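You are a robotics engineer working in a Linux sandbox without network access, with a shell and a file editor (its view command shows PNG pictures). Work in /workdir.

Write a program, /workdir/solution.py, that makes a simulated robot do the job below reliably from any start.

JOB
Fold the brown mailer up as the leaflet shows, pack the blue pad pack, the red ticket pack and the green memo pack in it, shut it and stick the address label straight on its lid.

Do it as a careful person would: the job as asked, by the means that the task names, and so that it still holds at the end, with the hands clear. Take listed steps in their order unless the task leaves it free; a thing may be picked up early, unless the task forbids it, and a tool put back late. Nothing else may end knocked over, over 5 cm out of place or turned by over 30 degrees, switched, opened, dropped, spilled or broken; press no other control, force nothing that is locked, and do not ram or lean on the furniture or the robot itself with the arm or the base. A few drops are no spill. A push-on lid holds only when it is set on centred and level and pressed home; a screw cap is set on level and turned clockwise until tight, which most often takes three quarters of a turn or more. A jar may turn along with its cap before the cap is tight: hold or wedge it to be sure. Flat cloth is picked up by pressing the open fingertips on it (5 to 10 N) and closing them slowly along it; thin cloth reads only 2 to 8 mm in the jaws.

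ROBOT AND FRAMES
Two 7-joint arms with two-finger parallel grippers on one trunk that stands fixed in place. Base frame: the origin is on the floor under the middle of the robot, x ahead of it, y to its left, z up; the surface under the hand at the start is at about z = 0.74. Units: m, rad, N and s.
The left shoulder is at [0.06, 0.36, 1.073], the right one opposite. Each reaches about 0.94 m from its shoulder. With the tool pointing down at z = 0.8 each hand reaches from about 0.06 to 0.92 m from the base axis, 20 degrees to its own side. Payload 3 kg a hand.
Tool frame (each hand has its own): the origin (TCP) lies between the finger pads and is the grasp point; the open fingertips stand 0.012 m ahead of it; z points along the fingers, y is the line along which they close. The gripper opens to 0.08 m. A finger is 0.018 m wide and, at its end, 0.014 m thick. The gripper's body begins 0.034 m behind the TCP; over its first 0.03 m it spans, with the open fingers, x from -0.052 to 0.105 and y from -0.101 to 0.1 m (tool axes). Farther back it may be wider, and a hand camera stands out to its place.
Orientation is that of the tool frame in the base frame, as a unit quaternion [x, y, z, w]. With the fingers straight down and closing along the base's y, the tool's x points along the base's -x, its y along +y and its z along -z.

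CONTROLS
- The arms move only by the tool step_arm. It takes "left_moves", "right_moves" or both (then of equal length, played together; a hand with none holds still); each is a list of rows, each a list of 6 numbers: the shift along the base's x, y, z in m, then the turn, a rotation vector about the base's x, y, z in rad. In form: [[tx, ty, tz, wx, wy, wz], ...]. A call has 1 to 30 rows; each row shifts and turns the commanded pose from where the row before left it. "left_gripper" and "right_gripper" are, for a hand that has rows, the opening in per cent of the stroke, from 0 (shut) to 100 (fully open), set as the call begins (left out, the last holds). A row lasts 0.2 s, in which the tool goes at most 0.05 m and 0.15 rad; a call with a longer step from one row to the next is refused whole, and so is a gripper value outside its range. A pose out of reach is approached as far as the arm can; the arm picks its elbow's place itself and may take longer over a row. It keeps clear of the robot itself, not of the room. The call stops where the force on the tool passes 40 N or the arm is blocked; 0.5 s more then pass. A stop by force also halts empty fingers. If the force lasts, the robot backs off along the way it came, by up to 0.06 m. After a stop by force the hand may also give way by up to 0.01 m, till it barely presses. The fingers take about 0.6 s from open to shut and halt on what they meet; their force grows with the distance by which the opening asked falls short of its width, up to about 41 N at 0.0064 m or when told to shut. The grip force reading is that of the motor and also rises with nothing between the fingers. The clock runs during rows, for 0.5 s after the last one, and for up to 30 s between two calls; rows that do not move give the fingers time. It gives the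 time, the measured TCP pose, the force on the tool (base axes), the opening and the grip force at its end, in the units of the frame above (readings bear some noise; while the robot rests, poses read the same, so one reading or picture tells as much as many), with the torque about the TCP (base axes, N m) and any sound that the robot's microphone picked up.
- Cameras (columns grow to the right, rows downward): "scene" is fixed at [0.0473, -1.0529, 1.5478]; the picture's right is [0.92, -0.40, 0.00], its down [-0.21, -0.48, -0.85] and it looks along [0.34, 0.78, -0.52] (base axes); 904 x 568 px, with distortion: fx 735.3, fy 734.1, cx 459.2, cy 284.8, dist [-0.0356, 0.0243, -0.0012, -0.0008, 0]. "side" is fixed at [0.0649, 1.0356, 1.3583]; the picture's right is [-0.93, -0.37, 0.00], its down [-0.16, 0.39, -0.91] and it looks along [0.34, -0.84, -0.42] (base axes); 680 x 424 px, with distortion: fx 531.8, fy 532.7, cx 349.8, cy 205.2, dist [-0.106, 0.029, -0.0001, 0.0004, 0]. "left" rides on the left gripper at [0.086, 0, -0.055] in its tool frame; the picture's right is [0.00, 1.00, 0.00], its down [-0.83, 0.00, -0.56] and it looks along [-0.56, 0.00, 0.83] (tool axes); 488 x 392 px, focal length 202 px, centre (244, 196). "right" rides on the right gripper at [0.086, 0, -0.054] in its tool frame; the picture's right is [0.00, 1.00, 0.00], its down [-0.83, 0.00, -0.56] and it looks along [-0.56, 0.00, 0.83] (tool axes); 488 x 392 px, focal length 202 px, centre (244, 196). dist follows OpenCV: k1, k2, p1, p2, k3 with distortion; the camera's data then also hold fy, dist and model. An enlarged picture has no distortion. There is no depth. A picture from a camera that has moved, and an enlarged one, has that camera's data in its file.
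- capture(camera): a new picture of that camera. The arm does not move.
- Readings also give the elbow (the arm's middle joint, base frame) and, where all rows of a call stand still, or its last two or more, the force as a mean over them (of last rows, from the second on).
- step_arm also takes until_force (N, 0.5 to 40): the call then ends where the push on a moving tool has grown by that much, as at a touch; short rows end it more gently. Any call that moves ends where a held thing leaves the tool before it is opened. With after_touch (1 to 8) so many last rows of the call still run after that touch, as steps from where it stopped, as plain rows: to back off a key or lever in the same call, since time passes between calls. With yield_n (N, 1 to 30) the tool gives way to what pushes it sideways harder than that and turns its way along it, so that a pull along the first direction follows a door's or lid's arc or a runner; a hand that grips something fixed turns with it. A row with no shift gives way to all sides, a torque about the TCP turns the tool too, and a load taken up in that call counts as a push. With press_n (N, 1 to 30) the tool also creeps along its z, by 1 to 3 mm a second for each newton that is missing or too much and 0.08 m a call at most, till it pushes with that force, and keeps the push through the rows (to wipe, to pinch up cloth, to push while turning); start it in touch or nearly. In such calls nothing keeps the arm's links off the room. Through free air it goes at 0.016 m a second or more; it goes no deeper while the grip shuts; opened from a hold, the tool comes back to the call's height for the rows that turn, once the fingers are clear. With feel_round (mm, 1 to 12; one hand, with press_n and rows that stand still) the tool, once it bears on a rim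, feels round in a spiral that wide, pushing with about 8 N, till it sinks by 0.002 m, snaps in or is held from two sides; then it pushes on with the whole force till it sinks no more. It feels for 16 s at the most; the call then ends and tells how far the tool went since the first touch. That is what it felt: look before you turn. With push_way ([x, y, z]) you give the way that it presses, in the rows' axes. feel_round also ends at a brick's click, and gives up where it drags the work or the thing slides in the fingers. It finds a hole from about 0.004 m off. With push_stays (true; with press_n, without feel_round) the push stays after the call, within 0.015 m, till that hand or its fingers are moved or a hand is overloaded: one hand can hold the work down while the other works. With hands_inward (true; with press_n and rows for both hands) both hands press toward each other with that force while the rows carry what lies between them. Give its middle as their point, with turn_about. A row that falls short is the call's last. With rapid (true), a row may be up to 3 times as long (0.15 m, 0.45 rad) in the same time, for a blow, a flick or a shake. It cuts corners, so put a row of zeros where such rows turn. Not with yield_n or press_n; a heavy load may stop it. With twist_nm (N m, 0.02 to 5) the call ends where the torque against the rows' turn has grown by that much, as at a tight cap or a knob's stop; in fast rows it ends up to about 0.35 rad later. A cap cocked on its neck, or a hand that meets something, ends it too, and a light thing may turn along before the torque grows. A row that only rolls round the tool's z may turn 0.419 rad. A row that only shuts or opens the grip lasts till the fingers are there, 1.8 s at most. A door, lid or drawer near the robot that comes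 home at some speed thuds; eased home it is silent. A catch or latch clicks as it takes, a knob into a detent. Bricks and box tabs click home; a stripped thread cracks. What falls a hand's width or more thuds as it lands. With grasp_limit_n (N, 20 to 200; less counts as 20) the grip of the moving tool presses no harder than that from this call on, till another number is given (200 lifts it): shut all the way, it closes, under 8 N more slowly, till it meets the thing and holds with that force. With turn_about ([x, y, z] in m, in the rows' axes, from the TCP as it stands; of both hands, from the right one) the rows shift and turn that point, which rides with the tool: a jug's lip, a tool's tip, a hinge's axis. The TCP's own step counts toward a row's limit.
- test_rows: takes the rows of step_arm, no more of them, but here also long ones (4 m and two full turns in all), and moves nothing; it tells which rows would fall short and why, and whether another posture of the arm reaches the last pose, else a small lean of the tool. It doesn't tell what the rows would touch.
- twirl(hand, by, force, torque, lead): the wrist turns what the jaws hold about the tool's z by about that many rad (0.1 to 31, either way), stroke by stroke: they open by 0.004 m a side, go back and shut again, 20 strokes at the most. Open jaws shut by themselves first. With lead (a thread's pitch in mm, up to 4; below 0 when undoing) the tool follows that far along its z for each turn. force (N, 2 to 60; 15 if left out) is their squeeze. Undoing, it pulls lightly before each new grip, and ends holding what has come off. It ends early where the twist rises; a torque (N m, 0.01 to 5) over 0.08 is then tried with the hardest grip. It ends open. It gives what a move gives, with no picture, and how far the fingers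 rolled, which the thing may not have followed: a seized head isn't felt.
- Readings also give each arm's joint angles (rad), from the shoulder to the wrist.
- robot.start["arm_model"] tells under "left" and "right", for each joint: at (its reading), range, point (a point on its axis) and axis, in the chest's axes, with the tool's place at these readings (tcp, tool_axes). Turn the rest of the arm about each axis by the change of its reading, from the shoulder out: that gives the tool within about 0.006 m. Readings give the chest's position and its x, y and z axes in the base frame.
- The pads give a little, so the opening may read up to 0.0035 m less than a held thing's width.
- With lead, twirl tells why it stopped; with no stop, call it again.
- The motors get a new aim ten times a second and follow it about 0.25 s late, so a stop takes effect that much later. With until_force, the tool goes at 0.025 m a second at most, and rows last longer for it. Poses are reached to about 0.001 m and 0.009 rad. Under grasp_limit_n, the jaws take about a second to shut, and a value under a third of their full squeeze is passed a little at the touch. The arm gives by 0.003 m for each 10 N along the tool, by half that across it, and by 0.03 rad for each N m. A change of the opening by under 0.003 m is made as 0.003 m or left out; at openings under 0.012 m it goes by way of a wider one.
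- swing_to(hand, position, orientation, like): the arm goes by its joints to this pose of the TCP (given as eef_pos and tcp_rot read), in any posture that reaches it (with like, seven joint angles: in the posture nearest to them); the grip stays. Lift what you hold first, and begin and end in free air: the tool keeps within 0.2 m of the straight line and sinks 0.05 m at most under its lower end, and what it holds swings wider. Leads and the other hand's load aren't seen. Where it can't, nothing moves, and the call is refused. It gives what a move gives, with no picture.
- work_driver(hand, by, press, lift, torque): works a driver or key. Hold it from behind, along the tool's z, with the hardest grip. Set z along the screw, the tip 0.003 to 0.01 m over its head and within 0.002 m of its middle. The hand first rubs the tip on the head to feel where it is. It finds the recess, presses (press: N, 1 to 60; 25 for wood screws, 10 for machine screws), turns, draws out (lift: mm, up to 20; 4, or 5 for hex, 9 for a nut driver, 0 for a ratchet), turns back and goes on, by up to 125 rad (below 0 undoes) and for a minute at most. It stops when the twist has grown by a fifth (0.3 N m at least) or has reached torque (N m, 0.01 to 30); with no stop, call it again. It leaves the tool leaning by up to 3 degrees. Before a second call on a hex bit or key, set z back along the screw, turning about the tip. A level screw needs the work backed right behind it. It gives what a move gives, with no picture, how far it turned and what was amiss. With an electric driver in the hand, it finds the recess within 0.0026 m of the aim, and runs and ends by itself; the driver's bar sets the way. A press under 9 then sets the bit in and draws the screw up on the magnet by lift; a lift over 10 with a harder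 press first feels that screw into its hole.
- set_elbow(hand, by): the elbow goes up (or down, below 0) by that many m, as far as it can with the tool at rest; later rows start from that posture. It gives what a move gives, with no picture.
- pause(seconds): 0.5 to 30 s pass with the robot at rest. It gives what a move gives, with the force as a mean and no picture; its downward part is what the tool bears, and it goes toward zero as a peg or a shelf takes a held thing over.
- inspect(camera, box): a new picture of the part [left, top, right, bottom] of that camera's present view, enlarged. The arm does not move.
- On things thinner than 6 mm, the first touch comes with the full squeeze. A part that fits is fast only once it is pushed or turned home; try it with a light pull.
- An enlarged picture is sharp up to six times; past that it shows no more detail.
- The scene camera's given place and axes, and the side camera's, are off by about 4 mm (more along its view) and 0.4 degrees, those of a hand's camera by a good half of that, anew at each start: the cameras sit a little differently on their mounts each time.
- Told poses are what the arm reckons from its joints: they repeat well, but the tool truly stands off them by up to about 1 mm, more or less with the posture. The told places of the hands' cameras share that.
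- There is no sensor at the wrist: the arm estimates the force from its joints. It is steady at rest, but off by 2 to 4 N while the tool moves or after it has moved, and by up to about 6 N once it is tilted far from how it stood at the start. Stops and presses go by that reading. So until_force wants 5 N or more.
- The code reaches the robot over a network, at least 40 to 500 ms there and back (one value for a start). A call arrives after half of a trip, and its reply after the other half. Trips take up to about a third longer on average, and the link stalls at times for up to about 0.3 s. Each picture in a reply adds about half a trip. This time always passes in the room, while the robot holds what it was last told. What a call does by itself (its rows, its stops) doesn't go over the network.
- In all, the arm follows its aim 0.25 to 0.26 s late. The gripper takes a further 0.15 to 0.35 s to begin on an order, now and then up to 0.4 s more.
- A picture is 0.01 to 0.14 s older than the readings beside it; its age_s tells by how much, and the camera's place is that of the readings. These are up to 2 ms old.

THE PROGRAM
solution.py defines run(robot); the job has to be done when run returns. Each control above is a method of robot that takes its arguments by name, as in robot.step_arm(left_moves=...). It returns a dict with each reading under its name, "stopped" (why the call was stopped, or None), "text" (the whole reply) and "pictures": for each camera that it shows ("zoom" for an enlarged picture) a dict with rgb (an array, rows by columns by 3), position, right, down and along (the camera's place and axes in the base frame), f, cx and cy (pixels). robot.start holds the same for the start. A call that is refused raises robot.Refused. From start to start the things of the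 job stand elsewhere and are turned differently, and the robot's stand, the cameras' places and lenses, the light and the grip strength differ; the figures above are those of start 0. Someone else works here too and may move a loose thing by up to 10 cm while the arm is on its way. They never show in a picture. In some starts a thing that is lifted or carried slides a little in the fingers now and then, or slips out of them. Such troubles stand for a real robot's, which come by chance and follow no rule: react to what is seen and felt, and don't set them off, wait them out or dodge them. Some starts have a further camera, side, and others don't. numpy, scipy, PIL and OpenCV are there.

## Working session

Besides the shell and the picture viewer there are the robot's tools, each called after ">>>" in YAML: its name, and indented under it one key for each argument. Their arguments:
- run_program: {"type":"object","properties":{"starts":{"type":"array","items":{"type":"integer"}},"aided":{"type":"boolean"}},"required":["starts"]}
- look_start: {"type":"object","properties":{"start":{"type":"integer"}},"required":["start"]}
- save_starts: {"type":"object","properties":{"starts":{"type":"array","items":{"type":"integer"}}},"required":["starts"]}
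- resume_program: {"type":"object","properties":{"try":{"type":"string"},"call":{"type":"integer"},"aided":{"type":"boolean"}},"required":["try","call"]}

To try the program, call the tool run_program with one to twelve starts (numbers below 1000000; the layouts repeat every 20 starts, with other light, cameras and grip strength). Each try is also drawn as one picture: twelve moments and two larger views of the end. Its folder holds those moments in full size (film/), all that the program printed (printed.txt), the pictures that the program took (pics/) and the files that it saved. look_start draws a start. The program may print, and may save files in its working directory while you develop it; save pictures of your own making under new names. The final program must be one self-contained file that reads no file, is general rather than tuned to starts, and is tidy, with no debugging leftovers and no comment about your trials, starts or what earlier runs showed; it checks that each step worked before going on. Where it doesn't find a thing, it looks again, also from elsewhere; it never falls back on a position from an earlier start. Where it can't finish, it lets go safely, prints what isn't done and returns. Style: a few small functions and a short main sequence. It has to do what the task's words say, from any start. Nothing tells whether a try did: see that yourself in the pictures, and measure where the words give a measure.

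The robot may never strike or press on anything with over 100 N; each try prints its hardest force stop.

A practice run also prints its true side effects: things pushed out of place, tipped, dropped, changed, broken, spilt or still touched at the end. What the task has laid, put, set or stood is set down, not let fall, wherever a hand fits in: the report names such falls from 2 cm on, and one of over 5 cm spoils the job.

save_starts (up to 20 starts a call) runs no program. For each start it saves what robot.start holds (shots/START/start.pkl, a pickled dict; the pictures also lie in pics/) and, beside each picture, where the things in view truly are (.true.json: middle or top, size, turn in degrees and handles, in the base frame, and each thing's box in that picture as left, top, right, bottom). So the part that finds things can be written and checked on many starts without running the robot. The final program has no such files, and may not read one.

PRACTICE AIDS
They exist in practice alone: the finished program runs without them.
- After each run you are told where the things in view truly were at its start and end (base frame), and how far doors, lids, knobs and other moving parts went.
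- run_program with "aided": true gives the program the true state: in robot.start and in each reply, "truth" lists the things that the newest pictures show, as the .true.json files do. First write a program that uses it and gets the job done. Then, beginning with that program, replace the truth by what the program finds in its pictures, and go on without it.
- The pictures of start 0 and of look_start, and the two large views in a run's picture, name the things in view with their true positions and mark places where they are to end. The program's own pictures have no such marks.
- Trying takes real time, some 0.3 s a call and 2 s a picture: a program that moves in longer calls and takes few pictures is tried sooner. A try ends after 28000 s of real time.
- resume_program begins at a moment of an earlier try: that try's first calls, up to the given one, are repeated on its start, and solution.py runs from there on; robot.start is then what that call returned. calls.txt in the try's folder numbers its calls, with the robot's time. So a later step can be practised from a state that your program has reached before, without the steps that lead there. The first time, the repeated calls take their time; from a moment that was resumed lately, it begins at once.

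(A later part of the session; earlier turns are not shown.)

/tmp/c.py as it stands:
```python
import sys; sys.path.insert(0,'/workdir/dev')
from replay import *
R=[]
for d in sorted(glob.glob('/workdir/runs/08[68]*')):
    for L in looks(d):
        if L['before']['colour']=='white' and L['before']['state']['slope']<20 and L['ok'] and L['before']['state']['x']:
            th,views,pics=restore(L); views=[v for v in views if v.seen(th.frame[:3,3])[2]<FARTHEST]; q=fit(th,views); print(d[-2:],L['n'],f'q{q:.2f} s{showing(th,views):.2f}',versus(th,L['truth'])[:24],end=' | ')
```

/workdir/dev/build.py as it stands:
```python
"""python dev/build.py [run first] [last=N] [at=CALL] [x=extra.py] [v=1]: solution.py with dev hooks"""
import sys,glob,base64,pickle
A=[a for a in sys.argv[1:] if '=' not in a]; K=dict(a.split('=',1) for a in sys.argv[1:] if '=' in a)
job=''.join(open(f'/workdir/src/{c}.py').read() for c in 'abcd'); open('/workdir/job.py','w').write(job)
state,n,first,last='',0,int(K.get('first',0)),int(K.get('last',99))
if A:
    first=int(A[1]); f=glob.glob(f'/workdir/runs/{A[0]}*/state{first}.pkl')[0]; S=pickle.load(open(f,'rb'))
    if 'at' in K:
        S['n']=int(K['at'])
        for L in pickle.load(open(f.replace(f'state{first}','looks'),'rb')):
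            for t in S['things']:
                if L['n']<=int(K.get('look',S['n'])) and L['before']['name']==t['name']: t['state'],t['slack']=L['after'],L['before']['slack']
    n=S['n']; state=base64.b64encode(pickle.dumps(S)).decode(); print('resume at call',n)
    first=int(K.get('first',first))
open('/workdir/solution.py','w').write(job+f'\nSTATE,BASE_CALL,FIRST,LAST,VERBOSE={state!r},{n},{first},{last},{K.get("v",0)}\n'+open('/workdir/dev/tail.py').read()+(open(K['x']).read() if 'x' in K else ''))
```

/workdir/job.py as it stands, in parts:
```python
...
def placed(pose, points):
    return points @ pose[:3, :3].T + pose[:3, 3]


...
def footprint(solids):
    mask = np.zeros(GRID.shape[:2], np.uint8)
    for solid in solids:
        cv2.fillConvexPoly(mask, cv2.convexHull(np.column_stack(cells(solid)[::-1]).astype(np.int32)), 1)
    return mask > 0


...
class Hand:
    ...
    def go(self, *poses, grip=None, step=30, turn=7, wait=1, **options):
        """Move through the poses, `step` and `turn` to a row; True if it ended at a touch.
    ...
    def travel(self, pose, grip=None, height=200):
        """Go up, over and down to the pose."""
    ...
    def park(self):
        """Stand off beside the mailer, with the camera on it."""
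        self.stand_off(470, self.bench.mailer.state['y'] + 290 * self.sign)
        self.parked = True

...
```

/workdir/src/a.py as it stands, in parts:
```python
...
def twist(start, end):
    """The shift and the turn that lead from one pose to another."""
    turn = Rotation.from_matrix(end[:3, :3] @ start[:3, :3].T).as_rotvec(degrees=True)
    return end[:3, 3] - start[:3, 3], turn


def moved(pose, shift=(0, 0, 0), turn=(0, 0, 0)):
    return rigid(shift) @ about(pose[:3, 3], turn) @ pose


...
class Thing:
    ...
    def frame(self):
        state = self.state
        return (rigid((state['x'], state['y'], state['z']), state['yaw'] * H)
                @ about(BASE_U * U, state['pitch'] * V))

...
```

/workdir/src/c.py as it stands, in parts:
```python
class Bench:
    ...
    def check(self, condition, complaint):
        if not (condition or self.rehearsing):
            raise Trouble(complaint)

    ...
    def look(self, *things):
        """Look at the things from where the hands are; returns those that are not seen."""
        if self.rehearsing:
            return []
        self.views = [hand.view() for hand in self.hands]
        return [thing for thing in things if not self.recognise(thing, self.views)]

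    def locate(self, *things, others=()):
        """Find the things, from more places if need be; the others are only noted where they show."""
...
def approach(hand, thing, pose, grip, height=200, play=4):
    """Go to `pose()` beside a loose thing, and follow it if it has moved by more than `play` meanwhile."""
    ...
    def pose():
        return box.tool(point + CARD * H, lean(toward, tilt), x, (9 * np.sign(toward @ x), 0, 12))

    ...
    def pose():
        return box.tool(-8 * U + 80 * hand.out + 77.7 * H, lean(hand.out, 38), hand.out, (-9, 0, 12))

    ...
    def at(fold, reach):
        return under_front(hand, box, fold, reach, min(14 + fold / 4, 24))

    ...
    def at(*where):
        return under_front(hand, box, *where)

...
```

```bash
cd /workdir && cat src/b.py; sed -n 330,425p src/c.py
```

```text
# -------------------------------------------------------------------- arms

HAND_BALLS = np.array([(0, 0, -250, 46), (0, 0, -185, 47), (0, 0, -135, 42), (92, 0, -64, 20), (-32, 0, -63, 24)]
                      + [(0, y, z, 22) for y in (-84, -30, 30, 84) for z in (-85, -57)]
                      + [(0, y, 0, 13) for y in (-40, 0, 40)], float)
LINK_RADII = np.array([56, 45, 58, 70, 50])
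ELBOW = 3
RADII = np.r_[LINK_RADII, HAND_BALLS[:, 3]]
FLANGE, WRIST_OFFSET = 207, 88
MAST = np.array([-230, 0])
PARKED = np.array([0, -0.35, 0, 2.6, 0.25, 0.85, -1.6])


class Arm:
    """An arm's kinematics, worked out for many postures at once."""

    def __init__(self, model, chest, sign):
        self.sign = sign
        self.zero, self.limits = np.array(model['at']), np.array(model['range'])
        self.points = 1000 * (np.array(model['point']) + chest) - TABLE
        self.tcp = 1000 * (np.array(model['tcp']) + chest) - TABLE
        self.axes = np.array([unit(np.array(axis)) for axis in model['axis']])
        self.tool_axes = np.array(model['tool_axes']).T
        self.cross = np.array([np.cross(np.eye(3), axis) for axis in self.axes])

    def forward(self, joints):
        angles = (joints - self.zero)[..., None, None]
        turns = np.eye(3) + np.sin(angles) * self.cross + (1 - np.cos(angles)) * (self.cross @ self.cross)
        turn, shift = np.tile(np.eye(3), (len(joints), 1, 1)), 0
        points, axes = np.empty((2, len(joints), 7, 3))
        for i in range(7):
            points[:, i], axes[:, i] = turn @ self.points[i] + shift, turn @ self.axes[i]
            turn = turn @ turns[:, i]
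            shift = points[:, i] - turn @ self.points[i]
        return turn @ self.tcp + shift, turn @ self.tool_axes, points, axes

    def toward(self, joints, pose, shoulders=None):
        """A least-motion step toward the pose, as the arm takes it; also gives the Jacobians."""
        tcp, turn, points, axes = self.forward(joints)
        error = np.c_[pose[..., :3, 3] - tcp,
                      200 * Rotation.from_matrix(pose[..., :3, :3] @ turn.swapaxes(1, 2)).as_rotvec()]
        columns = np.concatenate([np.cross(axes, tcp[:, None] - points), 200 * axes], 2)
        jacobian = columns.swapaxes(1, 2)
        inverse = columns @ np.linalg.inv(jacobian @ columns + 10 * np.eye(6))
        change = (inverse @ error[..., None])[..., 0]
        if shoulders is not None:
            change += (np.eye(7) - inverse @ jacobian)[..., 0] * (shoulders - joints[:, 0])[:, None]
        return joints + change * np.minimum(1, 0.3 / (np.abs(change).max(1, keepdims=True) + 1e-9)), jacobian

    def postures(self, pose):
        """Postures that reach a parking pose, from one end of the shoulder's swing to the other."""
        x, y = (pose[:3, 3] - self.points[0])[:2]
        shoulders = self.axes[0, 2] * np.arctan2(y, x) + np.arange(-1.3, 1.31, 0.1)
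        joints = np.tile(PARKED, (len(shoulders), 1))
        for k in range(43):
            joints = self.toward(joints, pose, shoulders if k < 40 else None)[0]
        return joints

    def follow(self, joints, pose):
        """The next postures on the way and their balls, with their margins.

        The margins are those to the joints' limits, to a singularity and to the robot's mast.
        """
        joints, jacobian = self.toward(joints, pose)
        balls = self.balls(joints)
        to_limits = np.minimum(joints - self.limits[:, 0], self.limits[:, 1] - joints)
        to_singularity = np.linalg.svd(jacobian, compute_uv=False)[:, -1]
        to_mast = np.linalg.norm(balls[:, ELBOW, :2] - MAST, axis=1) - 190
        return joints, balls, np.c_[to_limits / 0.3, to_singularity / 50, to_mast / 60]

    def balls(self, joints):
        """The middles of the balls that fill the forearm and the hand."""
        tcp, turn, points, axes = self.forward(joints)
        wrist, elbow, bulge = points[:, 4], points[:, 3], -self.sign * axes[:, 5]
        links = [wrist + 75 * bulge, 0.7 * wrist + 0.3 * elbow + 60 * bulge,
                 0.44 * wrist + 0.56 * elbow, elbow, wrist]
        return np.concatenate([np.stack(links, 1), tcp[:, None] + HAND_BALLS[:, :3] @ turn.swapaxes(1, 2)], 1)

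    def stretch(self, poses, places, least=240):
        """For each of a thing's places, how far the poses in its axes take the wrist out of easy reach."""
        flanges = poses[:, :3, 3] - FLANGE * poses[:, :3, 2]
        few = np.unique(np.rint(flanges / 20), axis=0, return_index=True)[1]
        flanges, tcps = (spread_over(places, points[few]) for points in (flanges, poses[:, :3, 3]))
        arms = flanges - self.points[0]
        along = (arms * (tcps - flanges)).sum(2) / FLANGE
        reach = np.hypot(along, np.sqrt(np.abs((arms ** 2).sum(2) - along ** 2)) - WRIST_OFFSET)
        return np.maximum(reach.max(1) - 675, 0) + np.maximum(least - reach.min(1), 0)


def room_between(first, second):
    """The margin between two arms' balls, for each pair of their postures; the hands may come close."""
    links = len(LINK_RADII)
    gaps = cdist(first.reshape(-1, 3), second.reshape(-1, 3)).reshape(len(first), len(RADII), len(second), -1)
    gaps -= RADII[:, None, None] + RADII
    return (np.minimum(gaps[:, :links].min((1, 3)), gaps[..., :links].min((1, 3))) - 10) / 50


def gripper_solids(opening):
    """The fingers and the palm, in the tool's axes."""
    finger = np.r_[prism(oblong(-10, 10, 0, 14), -34, 13), prism(oblong(-12, 12, 0, 27), -34, -22)] + opening / 2 * V
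    return finger, finger * (1, -1, 1), prism(oblong(-21, 21, -101, 101), -45, -34)


def strain(margins):
    return np.clip(1 - margins, 0, 3) ** 2


def upright(pose, share=1.0):
    """The pose turned by a share of the way to pointing straight down."""
    axis = np.cross(pose[:3, 2], -H)
    angle = np.degrees(np.arccos(np.clip(-pose[2, 2], -1, 1)))
    return moved(pose, turn=np.clip(share, 0, 1) * angle * axis / (np.linalg.norm(axis) + 1e-9))


class Hand:
    """One hand. `aim` is its commanded pose; during a rehearsal its moves only go into the script."""

    def __init__(self, bench, name, sign):
        self.bench, self.name, self.sign, self.out = bench, name, sign, sign * V
        start = bench.robot.start
        self.arm = Arm(start['arm_model'][name], np.array(start['chest position']), sign)
        self.mount, self.table_colour = np.zeros(6), None
        self.parked = self.has_label = False
        self.push = None
        self.aim = self.measured()

    @property
    def other(self):
        return self.bench.right if self is self.bench.left else self.bench.left

    def reading(self, what):
        return np.array(self.bench.readings[f'{self.name}_{what}'])

    def measured(self):
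        turn = Rotation.from_quat(self.reading('tcp_rot')).as_rotvec(degrees=True)
        return rigid(1000 * self.reading('eef_pos') - TABLE, turn)

    def holds(self, least, most):
        return self.bench.rehearsing or least < 1000 * self.reading('gripper_width') < most

    def view(self, hiding=()):
        picture = self.bench.robot.capture(camera=self.name)['pictures'][self.name]
        if self.table_colour is None:
            self.table_colour = table_colour(picture['rgb'])
        own = [placed(self.measured(), solid) for solid in gripper_solids(1000 * self.reading('gripper_width'))]
        return View(picture, self.table_colour, self.mount, [*own, *hiding])

    def sees(self, thing):
        return self.bench.rehearsing or showing(thing, [self.view()]) > 0.3

    def rows(self, poses, step, turn_step):
        """Rows that lead through the poses, each with the index of the pose it heads for."""
        rows = []
        for i, (start, end) in enumerate(zip([self.aim, *poses], poses)):
            count, shift, turn = steps_between(start, end, step, turn_step)
            rows += [(i, [*shift / 1000, *np.radians(turn)])] * count
        return rows

    def play(self, poses, grip, step, turn, wait, options):
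        """Send the rows; returns why they were stopped, if they were, and the poses that are left."""
        rows = self.rows(poses, step, turn) + [(len(poses) - 1, [0] * 6)] * wait
        opening = {} if grip is None else {f'{self.name}_gripper': min(grip / 0.8, 100)}
        self.bench.last_moved = self
        for first in range(0, len(rows), 30):
            batch = rows[first:first + 30]
            reply = self.bench.call('step_arm', **{f'{self.name}_moves': [row for _, row in batch]},
                                    **(opening if first == 0 else {}), **options)
            if reply['stopped'] or 'out of reach' in reply['text']:
                self.aim = self.measured()
                nearest = min(range(batch[0][0], batch[-1][0] + 1),
                              key=lambda i: np.linalg.norm(poses[i][:3, 3] - self.aim[:3, 3]))
                return reply['stopped'] or 'out of reach', poses[nearest:]
        self.aim = poses[-1]
        return None, ()

    def go(self, *poses, grip=None, step=30, turn=7, wait=1, **options):
        """Move through the poses, `step` and `turn` to a row; True if it ended at a touch.

        It goes on where card leaves the fingers, and after one jolt to a slow or to a resting hand.
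        """
        poses, self.parked, self.push = poses or (self.aim,), False, None
        if self.bench.rehearsing:
            self.bench.script += [(self, pose, False) for pose in traced([self.aim, *poses])]
            self.aim = poses[-1]
            return True
        jolts = 0
        while True:
            why, poses = self.play(poses, grip, step, turn, wait, options)
            if not why:
                return False
            jolt, own = 'passed its limit' in why, f'({self.other.name} hand)' not in why
            jolts += jolt
            if jolt:
                self.other.renew_push()
            if own and ('press_n' in options or 'as much as was asked' in why or (jolt and 'until_force' in options)):
                return True
            if not ('left the tool' in why or (jolt and jolts == 1 and (step <= 15 or not own))):
                self.bench.last_moved = self
                raise Trouble(f'{self.name} hand: {why}')

    def reckon(self):
        """Take the measured pose for the commanded one; only right in free air."""
        if not self.bench.rehearsing:
            self.aim = self.measured()

    def grip(self, opening, **options):
        self.go(grip=opening, step=10, wait=5, **options)

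    def rise(self, height, step=10):
        self.go(rigid(height * H) @ self.aim, step=step)
        self.reckon()

    def touch(self, pose, above=7, force=6):
        """Come down on something that is expected at the pose."""
        self.go(rigid(above * H) @ pose, step=10)
        beyond = 0 if self.bench.rehearsing else 9
        if not self.go(rigid(-beyond * H) @ pose, step=2, wait=0, until_force=force):
            raise Trouble(f'{self.name} hand: nothing under the fingers')

    def press(self, force):
        self.go(wait=8, press_n=force, push_way=[0, 0, -1], push_stays=True)
        self.push = force

    def renew_push(self):
        """Press again after a stop by force, which ends a lasting push."""
        if self.push:
            self.aim = self.measured()
            self.press(self.push)

    def heading(self, pose):
        """How far the tool's x is turned outward from the robot, on the side the wrist can turn."""
        x = upright(pose)[:3, 0]
        return (np.degrees(np.arctan2(x @ self.out, -x[0])) + 125) % 360 - 125

    def travel(self, pose, grip=None, height=200):
        """Go up, over and down to the pose."""
        height = max(height, pose[2, 3])
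        start, end = (upright(moved(p, max(height - p[2, 3], 0) * H), (height - p[2, 3]) / 200)
                      for p in (self.aim, pose))
        way = [start, end, pose]
        if abs(self.heading(start) - self.heading(end)) > 120:
            heading = (self.heading(start) + self.heading(end)) / 2
            way.insert(1, tool((start + end)[:3, 3] / 2, -H, arc(-U, self.out, heading), (0, 0, 0)))
        self.go(*way, grip=grip, step=45, turn=8)
        self.reckon()

    def stand_off(self, x, y):
        self.travel(tool((x, y, 260), lean(self.out, 12), self.out), grip=80)

    def park(self):
        """Stand off beside the mailer, with the camera on it."""
        self.stand_off(470, self.bench.mailer.state['y'] + 290 * self.sign)
        self.parked = True

    def look_at(self, thing):
        """Bring the camera over the thing, as far as the hand can on its own side of the mailer."""
        x, y, _ = thing.place
        self.stand_off(np.clip(x, 400, 560), self.sign * max(self.sign * y + 60,
                                                             self.sign * self.bench.mailer.state['y'] + 200))

    def look_down(self):
        place = self.bench.mailer.state
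        self.travel(tool((place['x'] - 50, place['y'] + 190 * self.sign, 270), lean(U, 24), -U), height=290)

    def strains(self, postures, script):
        """How hard the script is from each posture, if the other hand takes its best ones whenever it is free to."""
        other = self.other
        joints = {self: postures, other: other.reading('joint angles')[None]}
        balls = {hand: hand.arm.balls(joints[hand]) for hand in joints}
        margins = {hand: np.ones((1, 1)) for hand in joints}
        total, room = 0, np.ones((1, 1))

        def least_of_other():
            return (strain(room) + strain(margins[other]).sum(1)).min(1)

        for hand, pose, free in script:
            if free and hand is self:
                break
            if free:
                total += least_of_other()
                joints[other], margins[other], room = other.arm.postures(pose), np.ones((1, 1)), 1
            joints[hand], balls[hand], present = hand.arm.follow(joints[hand], pose)
            margins[hand] = np.minimum(margins[hand], present)
            room = np.minimum(room, room_between(balls[self], balls[other]))
        return total + least_of_other() + strain(margins[self]).sum(1)

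    def take_posture(self, scripts):
        """Swing, in place, to the posture that is best for the easiest of the scripts; returns which that is."""
        postures = np.r_[self.arm.postures(self.aim), [self.reading('joint angles')]]
        strains = np.array([self.strains(postures, script) + 0.1 * rank for rank, script in enumerate(scripts)])
        sure = 0.3 * strains[:, :-3] + 0.4 * strains[:, 1:-2] + 0.3 * strains[:, 2:-1]
        easiest, best = np.unravel_index((sure + 1e-3 * np.abs(postures[1:-2, 0])).argmin(), sure.shape)
        nearest = np.abs(postures[1:-2] - postures[-1]).max(1).argmin()
        if max(strains[easiest, -1], sure[easiest, nearest]) > sure.min() + 0.02:
            self.bench.call('swing_to', hand=self.name, like=list(postures[best + 1]),
                            position=list((self.aim[:3, 3] + TABLE) / 1000),
                            orientation=list(Rotation.from_matrix(self.aim[:3, :3]).as_quat()))
            self.reckon()
        return easiest
    hand.travel(at(20, 90), 0)
    hand.go(at(0, 84), at(0, 76), step=10)
    hand.go(at(0, 66), step=1, wait=0, until_force=6)
    hand.other.press(12)
    if not hand.bench.rehearsing:
        felt = twist(at(0, 70), hand.aim)[0] * (1, 1, 0)
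        box.put(rigid(np.clip(felt, -4, 4)) @ box.frame)
    hand.go(*[at(fold, 69) for fold in range(4, 40, 5)], step=4, wait=0)
    hand.go(*[at(fold, 68) for fold in (45, 52, 60)], step=8)
    hand.go(at(45, 70), at(30, 72), at(30, 90), step=15)


def fold_front_wall(hand, box):
    """Get under the lifted wall and bend it well past upright."""
    def at(*where):
        return under_front(hand, box, *where)

    hand.travel(at(25, 95, 16), 0)
    hand.go(at(12, 82, 16), *[at(fold, 66, min(14 + fold / 4, 24)) for fold in range(12, 76, 7)], step=8, wait=0)
    hand.go(*[at(fold, 58, 23, 12) for fold in (*range(85, 136, 10), 143)], step=6, wait=50)
    hand.go(*[at(fold, 60, 20, 12) for fold in (130, 110, 90, 70)], at(55, 70, 20, 12), at(65, 130, 10, 12), step=20)


def break_back_crease(holder, box):
    """Swing the base up against the pinned back wall, which leaves the lid standing off the table."""
    hand, front = holder.other, box.state['front']
    pin(hand, box, 100 * U + 52 * hand.out, U, 36, -U, force=20, grip=30)
    carry(holder, box, step=15, pitch=64, front=front - 40)
    carry(holder, box, step=15, pitch=20, front=front - 12)
    hand.go(moved(hand.aim, 60 * hand.out + 200 * H), step=20)
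    hand.reckon()
    carry(holder, box, step=15, pitch=0, front=front)


def under_tuck(hand, box, fold, v=67.5):
    point = on_panel(BACK_CREASE + v * hand.out, U, fold, 190, 17)
    return box.tool(point, lean(hand.out, 55), -hand.out, (0, 0, -3))


def reach_under_tuck(hand, box):
    hand.travel(under_tuck(hand, box, 20, 100), 0, height=150)
    hand.go(*[under_tuck(hand, box, fold) for fold in (20, 32, 38)], step=15)


def sweep_back_wall(hand, box):
    """With a finger under the tuck's side edge, take the lid and the back wall over."""
    hand.go(*[under_tuck(hand, box, fold) for fold in (44, 52, *range(60, 131, 10), 136, 142)], step=20, wait=50)
    hand.go(*[under_tuck(hand, box, fold) for fold in (130, 115, 100, 85, 70)], under_tuck(hand, box, 68, 190))


def crease_back_wall(hand, box):
    """Push on the back wall itself, so that it stays upright."""
    def at(fold):
        point = on_panel(BACK_CREASE + 35 * hand.out, U, fold, 60)
        return box.frame @ resting(point, arc(U, H, fold - 90), lean(U, np.clip(130 - fold, 5, 50)), U)

    behind_lid = (235 * np.cos(np.radians(box.state['back'])) - 4) * U + 40 * H
    behind_lid = moved(at(66), box.frame[:3, :3] @ behind_lid)
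    hand.travel(behind_lid, 0, height=290)
    above = upright(moved(behind_lid, 195 * H))
    hand.go(*map(at, (66, 78, 90, 100, 110)), step=8)
    hand.go(*map(at, (120, 128, 134, 140, 144, 148)), step=4, wait=50)
    hand.go(*map(at, (135, 120, 105, 90, 75, 66)), behind_lid, above, step=20)


def nudge_back_wall(hand, box):
    """Tip the standing lid forward: the back ears pass the side wall's top only from an upright back wall."""
    def at(fold, reach=215):
        return box.tool(on_panel(BACK_CREASE + 45 * hand.out, U, fold, reach, 10.5), -H, -U)

    hand.travel(at(55), 0, height=270)
    hand.go(*map(at, (65, 75, 85, 100)), step=15, wait=4)
    hand.go(*map(at, (85, 75, 70)), at(70, 260), step=20)


def fold_front_ear(hand, box):
    def at(fold, reach=36):
        behind = arc(-U, hand.out, fold)
        point = -BASE_U * U + EAR_V * hand.out + 38 * H + reach * arc(hand.out, U, fold)
        point += behind * (MID + np.abs(behind) @ (9, 6.75, 0))
        return box.tool(point, -H, -U, (0, -42.75 * hand.sign, 12))

    hand.travel(at(-15), 72)
    hand.go(*map(at, (*range(0, 136, 15), 145, 152)), step=8, wait=25)
    hand.go(*map(at, (130, 110, 90, 70)), at(70, 100), step=20)


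def fold_back_ear(hand, box):
    """Hook the ear from behind with one finger, the hand leaning clear of the standing lid."""
    def at(fold, tilt, height=42, du=0, dv=0):
        behind = arc(U, hand.out, fold)
        thick = 9 / np.cos(np.radians(tilt)) + max(0, 60 - height) * np.tan(np.radians(tilt)) * (fold < 90)
        point = (BASE_U + du) * U + (EAR_V + dv) * hand.out + height * H + 38 * arc(hand.out, -U, fold)
        point += behind * (MID + np.abs(behind) @ (thick, 6.75, 0))
        x = arc(-U, -H, tilt)
        fingers = turned(lean(-U, tilt), x * hand.sign * 18 * np.clip(1.5 - fold / 60, 0.3, 1))
```

```bash
cd /workdir && export OMP_NUM_THREADS=1 OPENBLAS_NUM_THREADS=1; python dev/build.py && cp job.py solution.py; ls runs | tail -15; grep -n -E " L |lock_side|did not lock" runs/106_start136/log.txt | head -50; echo; grep -n -E " L |lock_side|did not lock" runs/102_start127/log.txt | head -60
```

```text
104_start124
105_start124
106_start131
106_start132
106_start133
106_start134
106_start136
106_start137
106_start138
106_start139
106_start140
106_start147
106_start148
106_start150
107_start140
61:    #198 L -- z30.7 w8.9 F1
62:    #199 L -- z30.7 w9.0 F2
63:    #200 L P22 z30.3 w9.1 F21
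64:   #201 lock_side stopped in row 2 (left hand): the force on the tool passed its limit at 45 N (the readings []
65:    #201 L P22 z29.8 w13.3 F1
66:    #202 L -- z41.5 w19.4 F-1
67:    #203 L -- z34.9 w13.7 F7
68:   #204 lock_side touch [3, 2] 
69:    #204 L -- z30.0 w13.6 F3
70:    #205 L -- z41.4 w39.7 F0
71:    #206 L -- z129.5 w39.6 F1
72:close the left side: the left side wall did not lock
80:    #237 L -- z30.9 w9.1 F1
81:    #238 L -- z30.9 w9.1 F1
82:    #239 L P22 z30.5 w9.2 F20
83:    #240 L P22 z29.6 w12.8 F23
84:    #241 L -- z33.0 w14.0 F-0
85:    #242 L -- z31.6 w14.2 F1
86:    #243 L -- z31.4 w9.2 F1
87:    #244 L P26 z29.5 w9.3 F25
88:   #245 lock_side  ['heard: click']
89:    #245 L P26 z28.6 w13.3 F25
90:    #246 L -- z30.1 w13.3 F-1
91:    #247 L -- z32.4 w13.3 F-0
92:   #248 lock_side touch [5, 1] 
93:    #248 L -- z27.9 w13.3 F4
94:    #249 L -- z42.2 w40.3 F-2
95:    #250 L -- z130.1 w40.3 F0
107:    #311 L -- z31.0 w8.9 F4
108:    #312 L -- z31.0 w9.0 F5
109:    #313 L P22 z30.6 w9.0 F21
110:    #314 L P22 z29.9 w14.0 F21
111:    #315 L -- z32.0 w13.7 F-1
112:    #316 L -- z30.7 w13.7 F1
113:    #317 L -- z30.8 w9.2 F1
114:    #318 L P26 z29.9 w9.2 F26
115:   #319 lock_side  ['heard: click']
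116:    #319 L P26 z27.5 w13.2 F24
117:    #320 L -- z29.6 w13.2 F-1
118:    #321 L -- z31.5 w13.2 F-1
119:   #322 lock_side touch [3, 3] 
120:    #322 L -- z27.8 w13.2 F3
121:    #323 L -- z41.8 w40.2 F-1
122:    #324 L -- z129.8 w40.2 F-1

71:    #260 L -- z30.7 w9.4 F-1
72:    #261 L -- z30.7 w9.4 F-1
73:    #262 L P22 z29.0 w9.5 F22
74:    #263 L P22 z27.8 w13.4 F21
75:    #264 L -- z29.2 w13.6 F0
76:    #265 L -- z30.2 w13.6 F-1
77:    #266 L -- z30.2 w9.5 F1
78:    #267 L P26 z29.5 w9.5 F25
79:   #268 lock_side stopped in row 2 (left hand): the force on the tool passed its limit at 64 N (the readings []
80:    #268 L P26 z27.7 w13.4 F4
81:    #269 L -- z39.8 w13.4 F1
82:    #270 L -- z30.9 w13.4 F2
83:    #271 L -- z30.6 w9.5 F4
84:    #272 L P28 z30.5 w9.5 F28
85:   #273 lock_side stopped in row 3 (left hand): the force on the tool passed its limit at 85 N (the readings []
86:    #273 L P28 z27.8 w13.4 F3
87:    #274 L -- z40.0 w13.4 F2
88:    #275 L -- z30.0 w13.6 F3
89:    #276 L -- z30.2 w9.5 F2
90:    #277 L P30 z29.8 w9.5 F30
91:   #278 lock_side stopped in row 3 (left hand): the force on the tool passed its limit at 85 N (the readings []
92:    #278 L P30 z27.8 w13.4 F4
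93:    #279 L -- z39.6 w13.4 F2
94:    #280 L -- z30.6 w13.4 F2
95:    #281 L -- z30.6 w9.5 F2
96:    #282 L P30 z30.0 w9.5 F28
97:   #283 lock_side stopped in row 2 (left hand): the force on the tool passed its limit at 71 N (the readings []
98:    #283 L P30 z27.7 w13.4 F2
99:    #284 L -- z39.6 w13.4 F0
100:    #285 L -- z41.6 w39.5 F1
101:    #286 L -- z129.6 w39.5 F-0
102:close the left side: the left side wall did not lock
110:    #316 L -- z30.2 w9.5 F1
111:    #317 L -- z30.2 w9.5 F1
112:    #318 L P22 z29.3 w9.5 F21
113:   #319 lock_side stopped in row 3 (left hand): the force on the tool passed its limit at 61 N (the readings []
114:    #319 L P22 z27.7 w19.7 F2
115:    #320 L -- z39.5 w19.7 F2
116:    #321 L -- z30.4 w19.7 F4
117:    #322 L -- z30.9 w9.5 F2
118:    #323 L P26 z29.9 w9.5 F26
119:   #324 lock_side stopped in row 3 (left hand): the force on the tool passed its limit at 77 N (the readings []
120:    #324 L P26 z27.8 w13.4 F2
121:    #325 L -- z39.4 w13.4 F1
122:    #326 L -- z30.6 w13.4 F4
123:    #327 L -- z30.4 w9.5 F3
124:    #328 L P28 z30.0 w9.5 F27
125:   #329 lock_side stopped in row 3 (left hand): the force on the tool passed its limit at 76 N (the readings []
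126:    #329 L P28 z27.8 w13.4 F5
127:    #330 L -- z39.8 w13.4 F1
128:    #331 L -- z30.0 w13.4 F2
129:    #332 L -- z29.9 w9.5 F2
130:    #333 L P30 z29.2 w9.5 F30
131:   #334 lock_side stopped in row 3 (left hand): the force on the tool passed its limit at 76 N (the readings []
132:    #334 L P30 z27.6 w13.4 F4
133:    #335 L -- z39.3 w13.4 F2
134:    #336 L -- z30.5 w13.4 F1
135:    #337 L -- z30.4 w9.5 F1
136:    #338 L P30 z29.5 w9.5 F29
137:   #339 lock_side stopped in row 3 (left hand): the force on the tool passed its limit at 105 N (the reading []
```

```bash
cd /workdir && sed -n '/== 8/,$p' runs/106_start140/log.txt | cut -c1-200 | head -40; sed -n '/== 1/,/== 2/p' runs/106_start138/log.txt | cut -c1-220 | head -30
```

```text
== 8 put the packs in #384 873s cpu 45
 #386 873s locate_all brown [510.1  40.3  -7.4] q1.00 s0.70 
 #386 873s locate_all blue [687.9 212.  -89.4] q1.00 s0.79
 #386 873s locate_all red [559.5 259.1  -0.1] q0.98 s0.83
 #386 873s locate_all green [330.7 229.6  67. ] q0.90 s0.67
  place [486. -20.   0.]
 #390 881s hold_front brown [509.4  39.6  -7.1] q1.00 s0.70 
 #397 893s action brown [485.5 -18.4   0.1] q1.00 s0.66 
 #403 908s pin_rim brown [487.5 -16.9   0.2] q1.00 s0.77 
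   #405 pin_rim touch [2, 3] 
 #408 914s put_in brown [487.7 -16.7   0.2] q1.00 s0.64 
 #408 914s put_in blue [687.5 211.6 -89.4] q1.00 s0.83
 #411 923s fetch blue [677.7 152.9 -89.4] q0.99 s0.67
 #414 927s fetch blue [677.5 151.2 -89.4] q0.98 s0.75
   #419 stow stopped in row 13 (left hand): the force on the tool passed its limit at 47 N (the reading []
   #423 set_down touch [2, 1] 
put the packs in: left hand: stopped in row 13 (left hand): the force on the tool passed its limit at 47 N (the readings are from after the stop); the commanded pose is now the measured one
 #433 978s locate_all brown NOT FOUND [487.7 -16.7   0.2] q0.33 s0.05 
 #433 978s locate_all blue [675.6 165.2 -89.3] q0.93 s0.83
 #433 978s locate_all red [559.2 258.8   0. ] q1.00 s0.75
 #433 978s locate_all green [330.5 229.6  67.3] q0.92 s0.75
 #436 984s locate_all brown NOT FOUND [487.7 -16.7   0.2] q0.39 s0.05 
 #439 995s locate_all brown NOT FOUND [487.7 -16.7   0.2] q0.38 s0.05 
 #442 1004s locate_all brown NOT FOUND [487.7 -16.7   0.2] q0.35 s0.09 
 #445 1017s locate_all brown NOT FOUND [487.7 -16.7   0.2] q0.32 s0.09 
put the packs in: cannot find the brown mailer
 #447 1017s locate_all brown NOT FOUND [487.7 -16.7   0.2] q0.33 s0.05 
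 #447 1017s locate_all blue [675.5 165.6 -89.2] q0.94 s0.75
 #447 1017s locate_all red [559.2 259.2   0.1] q1.00 s0.75
 #447 1017s locate_all green [330.5 229.8  67.3] q0.94 s0.83
 #450 1031s locate_all brown NOT FOUND [487.7 -16.7   0.2] q0.40 s0.05 
 #453 1042s locate_all brown NOT FOUND [487.7 -16.7   0.2] q0.37 s0.05 
 #456 1051s locate_all brown NOT FOUND [487.7 -16.7   0.2] q0.34 s0.09 
 #459 1065s locate_all brown NOT FOUND [487.7 -16.7   0.2] q0.26 s0.09 
put the packs in: cannot find the brown mailer
 #461 1065s locate_all brown NOT FOUND [487.7 -16.7   0.2] q0.43 s0.07 
 #461 1065s locate_all blue [675.4 165.6 -89.2] q0.93 s0.75
 #461 1065s locate_all red [559.1 258.9   0.2] q1.00 s0.75
 #461 1065s locate_all green [330.6 229.8  67.1] q0.93 s0.67
 #464 1080s locate_all brown NOT FOUND [487.7 -16.7   0.2] q0.40 s0.07 
== 1 make room #12 24s cpu 11
 #14 24s make_room blue [596.7 230.7  18.9] q0.82 s0.75
 #14 24s make_room red [575.9 139.3  -1.2] q0.77 s0.75
 #14 24s make_room green [363.2 235.3  29.9] q1.00 s0.75
 #17 43s fetch blue [601.2 226.   19.5] q0.96 s0.75
 #20 47s fetch blue [601.2 225.8  19.5] q0.95 s0.75
 #30 71s make_room blue [676.8 281.5 -23. ] q1.00 s0.75
 #33 78s fetch red [578.3 137.   -1.3] q0.99 s0.58
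 #43 101s make_room red [517.9 290.8 -22.9] q0.95 s0.75
 #47 111s fetch green [364.8 234.6  29.6] q0.97 s0.75
   #55 stand_off  ["left hand out of reach, approached as far as the arm can: row 1 (row 1: the arm would meet the robot's body; s"]
make room: left hand: out of reach
   #57 let_go  ["left hand out of reach, approached as far as the arm can: row 1 (row 1: the arm would meet the robot's body; s"]
left hand: out of reach
   #58 let_go  ['left hand out of reach, approached as far as the arm can: row 1']
   #60 let_go  ["left hand out of reach, approached as far as the arm can: row 1 (row 1: the arm would meet the robot's body; s"]
left hand: out of reach
 #62 138s make_room blue NOT FOUND [676.8 281.5 -23. ] q0.00 s0.75
 #62 138s make_room red NOT FOUND [517.9 290.8 -22.9] q1.00 s0.67
 #62 138s make_room green [359.2 270.5  68. ] q1.00 s0.67
 #65 146s make_room blue [678.1 281.7 -22.5] q1.00 s0.75
 #65 146s make_room red [518.5 290.5 -23.8] q1.00 s0.83
== 2 raise the front wall #65 146s cpu 21
== 10 lay the label on the lid #467 1214s cpu 60
 #469 1214s bring_label brown [497.9 -14.1   0.4] q1.00 s0.96 
 #469 1214s bring_label white [ 560.6 -269.8  -32.3] q0.95 s1.00 slope0 pitch0 z76
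 #471 1214s locate_all brown [497.8 -14.    0.5] q1.00 s0.98 
  place [499.8  -4.    0.5]
 #475 1228s peel white [ 560.5 -267.9  -32. ] q0.64 s1.00 slope0 pitch0 z76
   #477 peel right F [-5.4  2.9 19.3]
```

```bash
cd /workdir && export OMP_NUM_THREADS=1 OPENBLAS_NUM_THREADS=1; python - <<'E'
import sys
sys.path.insert(0,'dev'); from sub import sub
sub('c', '''def approach(hand, thing, pose, grip, height=200, play=4):
    """Go to `pose()` beside a loose thing, and follow it if it has moved by more than `play` meanwhile."""
    for _ in range(4):
        before = thing.place
        hand.travel(pose(), grip, height)
        if hand.bench.look(thing):
            hand.park()
            hand.bench.locate(thing)
        elif np.abs(thing.place - before).max() < play:
            return
''', '''def approach(hand, thing, pose, grip, height=200, play=4, leash=np.inf):
    """Go to `pose()` beside a loose thing; follow it if it has moved by more than `play`, but not beyond `leash`."""
    for _ in range(4):
        before = thing.place
        hand.travel(pose(), grip, height)
        if hand.bench.look(thing):
            hand.park()
            hand.bench.locate(thing)
        elif np.abs(thing.place - before).max() < play:
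            return
        hand.bench.check(np.linalg.norm((thing.place - before)[:2]) < leash, f'the {thing.name} has been moved')
''')
sub('c', "approach(hand, pack, lambda: at(37), pack.width + 14, height=230)", "approach(hand, pack, lambda: at(37), pack.width + 14, height=230, leash=25)")
sub('c', '''    hand.travel(at(30, 215), height=0)
''', '''    too_near = max(235 - twist(box.frame, hand.aim)[0] @ box.frame[:3, :3] @ hand.out, 0)
    hand.go(moved(hand.aim, box.frame[:3, :3] @ (too_near * hand.out)), step=20, wait=0)
    hand.travel(at(30, 215), height=0)
''')
sub('c', "        if jolted:\n", "        if jolted and force > 22:\n")
E
grep -n "def twist" -A8 src/a.py; grep -n "def steps_between" -A8 src/a.py;  grep -n "def traced" -A10 src/a.py; grep -n "def moved" -A6 src/a.py; grep -n "class Pack" -A22 src/a.py
```

```text
67:def twist(start, end):
68-    """The shift and the turn that lead from one pose to another."""
69-    turn = Rotation.from_matrix(end[:3, :3] @ start[:3, :3].T).as_rotvec(degrees=True)
70-    return end[:3, 3] - start[:3, 3], turn
71-
72-
73-def moved(pose, shift=(0, 0, 0), turn=(0, 0, 0)):
74-    return rigid(shift) @ about(pose[:3, 3], turn) @ pose
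75-
77:def steps_between(start, end, step, turn_step):
78-    shift, turn = twist(start, end)
79-    count = int(max(np.linalg.norm(shift) / step, np.linalg.norm(turn) / turn_step)) + 1
80-    return count, shift / count, turn / count
81-
82-
83-def traced(path):
84-    """Closely spaced poses along a path."""
85-    poses = []
83:def traced(path):
84-    """Closely spaced poses along a path."""
85-    poses = []
86-    for start, end in zip(path, path[1:]):
87-        count, shift, turn = steps_between(start, end, 15, 3)
88-        poses += [moved(start, k * shift, k * turn) for k in range(1, count + 1)]
89-    return poses
90-
91-
92-def oblong(u0, u1, v0, v1):
93-    return [(u0, v0), (u1, v0), (u1, v1), (u0, v1)]
73:def moved(pose, shift=(0, 0, 0), turn=(0, 0, 0)):
74-    return rigid(shift) @ about(pose[:3, 3], turn) @ pose
75-
76-
77-def steps_between(start, end, step, turn_step):
78-    shift, turn = twist(start, end)
79-    count = int(max(np.linalg.norm(shift) / step, np.linalg.norm(turn) / turn_step)) + 1
197:class Pack(Thing):
198-    def __init__(self, name, colour, length, width):
199-        top = prism(oblong(-length / 2, length / 2, -width / 2, width / 2), PACK_HEIGHT - 0.2, PACK_HEIGHT)
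200-        super().__init__(name, colour, {'top': (None, U, U, top)})
201-        self.length, self.width = length, width
202-        self.off_middle = length - 85
203-
204-
205-# ------------------------------------------------------------------ vision
206-
207-ZOOM = 2
208-FARTHEST = 680
209-
210-
211-def log_colours(rgb):
212-    image = cv2.resize(rgb, None, fx=ZOOM, fy=ZOOM, interpolation=cv2.INTER_CUBIC)
213-    return np.log(cv2.GaussianBlur(image.astype(np.float32), (0, 0), 1.2) + 4)
214-
215-
216-def table_colour(rgb):
217-    """The colour of the greenest of the picture's large areas, whatever the camera's cast."""
218-    logs = log_colours(rgb)[::3, ::3].reshape(-1, 3)
219-    tints = logs[:, ::2] - logs[:, 1:2]
```

```bash
cd /workdir && grep -n -E "leash|too_near|jolted" src/c.py && sed -n '/^def stow/,/^def corner_grip/p' src/c.py && cmp job.py solution.py
```

```text
201:def approach(hand, thing, pose, grip, height=200, play=4, leash=np.inf):
202:    """Go to `pose()` beside a loose thing; follow it if it has moved by more than `play`, but not beyond `leash`."""
211:        hand.bench.check(np.linalg.norm((thing.place - before)[:2]) < leash, f'the {thing.name} has been moved')
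511:        jolted = not has_clicked() and hand.go(grip=13, wait=12, press_n=force)
514:        if jolted and force > 22:
629:    approach(hand, pack, lambda: at(37), pack.width + 14, height=230, leash=25)
653:    too_near = max(235 - twist(box.frame, hand.aim)[0] @ box.frame[:3, :3] @ hand.out, 0)
654:    hand.go(moved(hand.aim, box.frame[:3, :3] @ (too_near * hand.out)), step=20, wait=0)
def stow(hand, box, pack, floor, tilt):
    """Lower the held pack to `floor`; where the fingers don't fit so far down, slant it to let its far end rest."""
    rise = (LOWEST_TIP - PACK_GRIP - floor) / (pack.length / 2 + pack.off_middle)
    slant = about(-pack.length / 2 * hand.out, np.clip(np.degrees(np.arcsin(rise)), 0, tilt + 16) * hand.sign * U)

    def at(height, aside=3.5):
        return pack_grip(box.frame @ rigid(aside * hand.out + height * H) @ slant, pack, 0, hand.out, tilt)

    too_near = max(235 - twist(box.frame, hand.aim)[0] @ box.frame[:3, :3] @ hand.out, 0)
    hand.go(moved(hand.aim, box.frame[:3, :3] @ (too_near * hand.out)), step=20, wait=0)
    hand.travel(at(30, 215), height=0)
    hand.go(at(90 + floor / 1.5, 175), at(90 + floor / 1.5), step=20)
    check_held(hand, pack)
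    hand.go(at(floor + 1), step=5, until_force=18)
    hand.bench.check(hand.aim[2, 3] < at(floor + 25)[2, 3], f'the {pack.name} does not go in')
    pack.put(box.frame @ rigid(floor * H, 90 * H))
    hand.grip(pack.width + 8)
    hand.go(at(110), step=12)


def corner_grip(frame, shift, pitch=28, roll=0):
```

```bash
cd /workdir && export OMP_NUM_THREADS=1 OPENBLAS_NUM_THREADS=1; python - <<'E'
import sys
sys.path.insert(0,'dev'); from sub import sub
sub('c', '''    too_near = max(235 - twist(box.frame, hand.aim)[0] @ box.frame[:3, :3] @ hand.out, 0)
    hand.go(moved(hand.aim, box.frame[:3, :3] @ (too_near * hand.out)), step=20, wait=0)
''', '''    too_near_to_turn = max(235 - placed(np.linalg.inv(box.frame), hand.aim[:3, 3]) @ hand.out, 0)
    hand.go(moved(hand.aim, box.frame[:3, :3] @ (too_near_to_turn * hand.out)), step=20, wait=0)
''')
E
cat > dev/e.py <<'E'
def SETUP(bench):
    bench.claimed = footprint([])
E
python dev/build.py 106_start140 8 last=10 x=dev/e.py v=1
```

```text
resume at call 384
```

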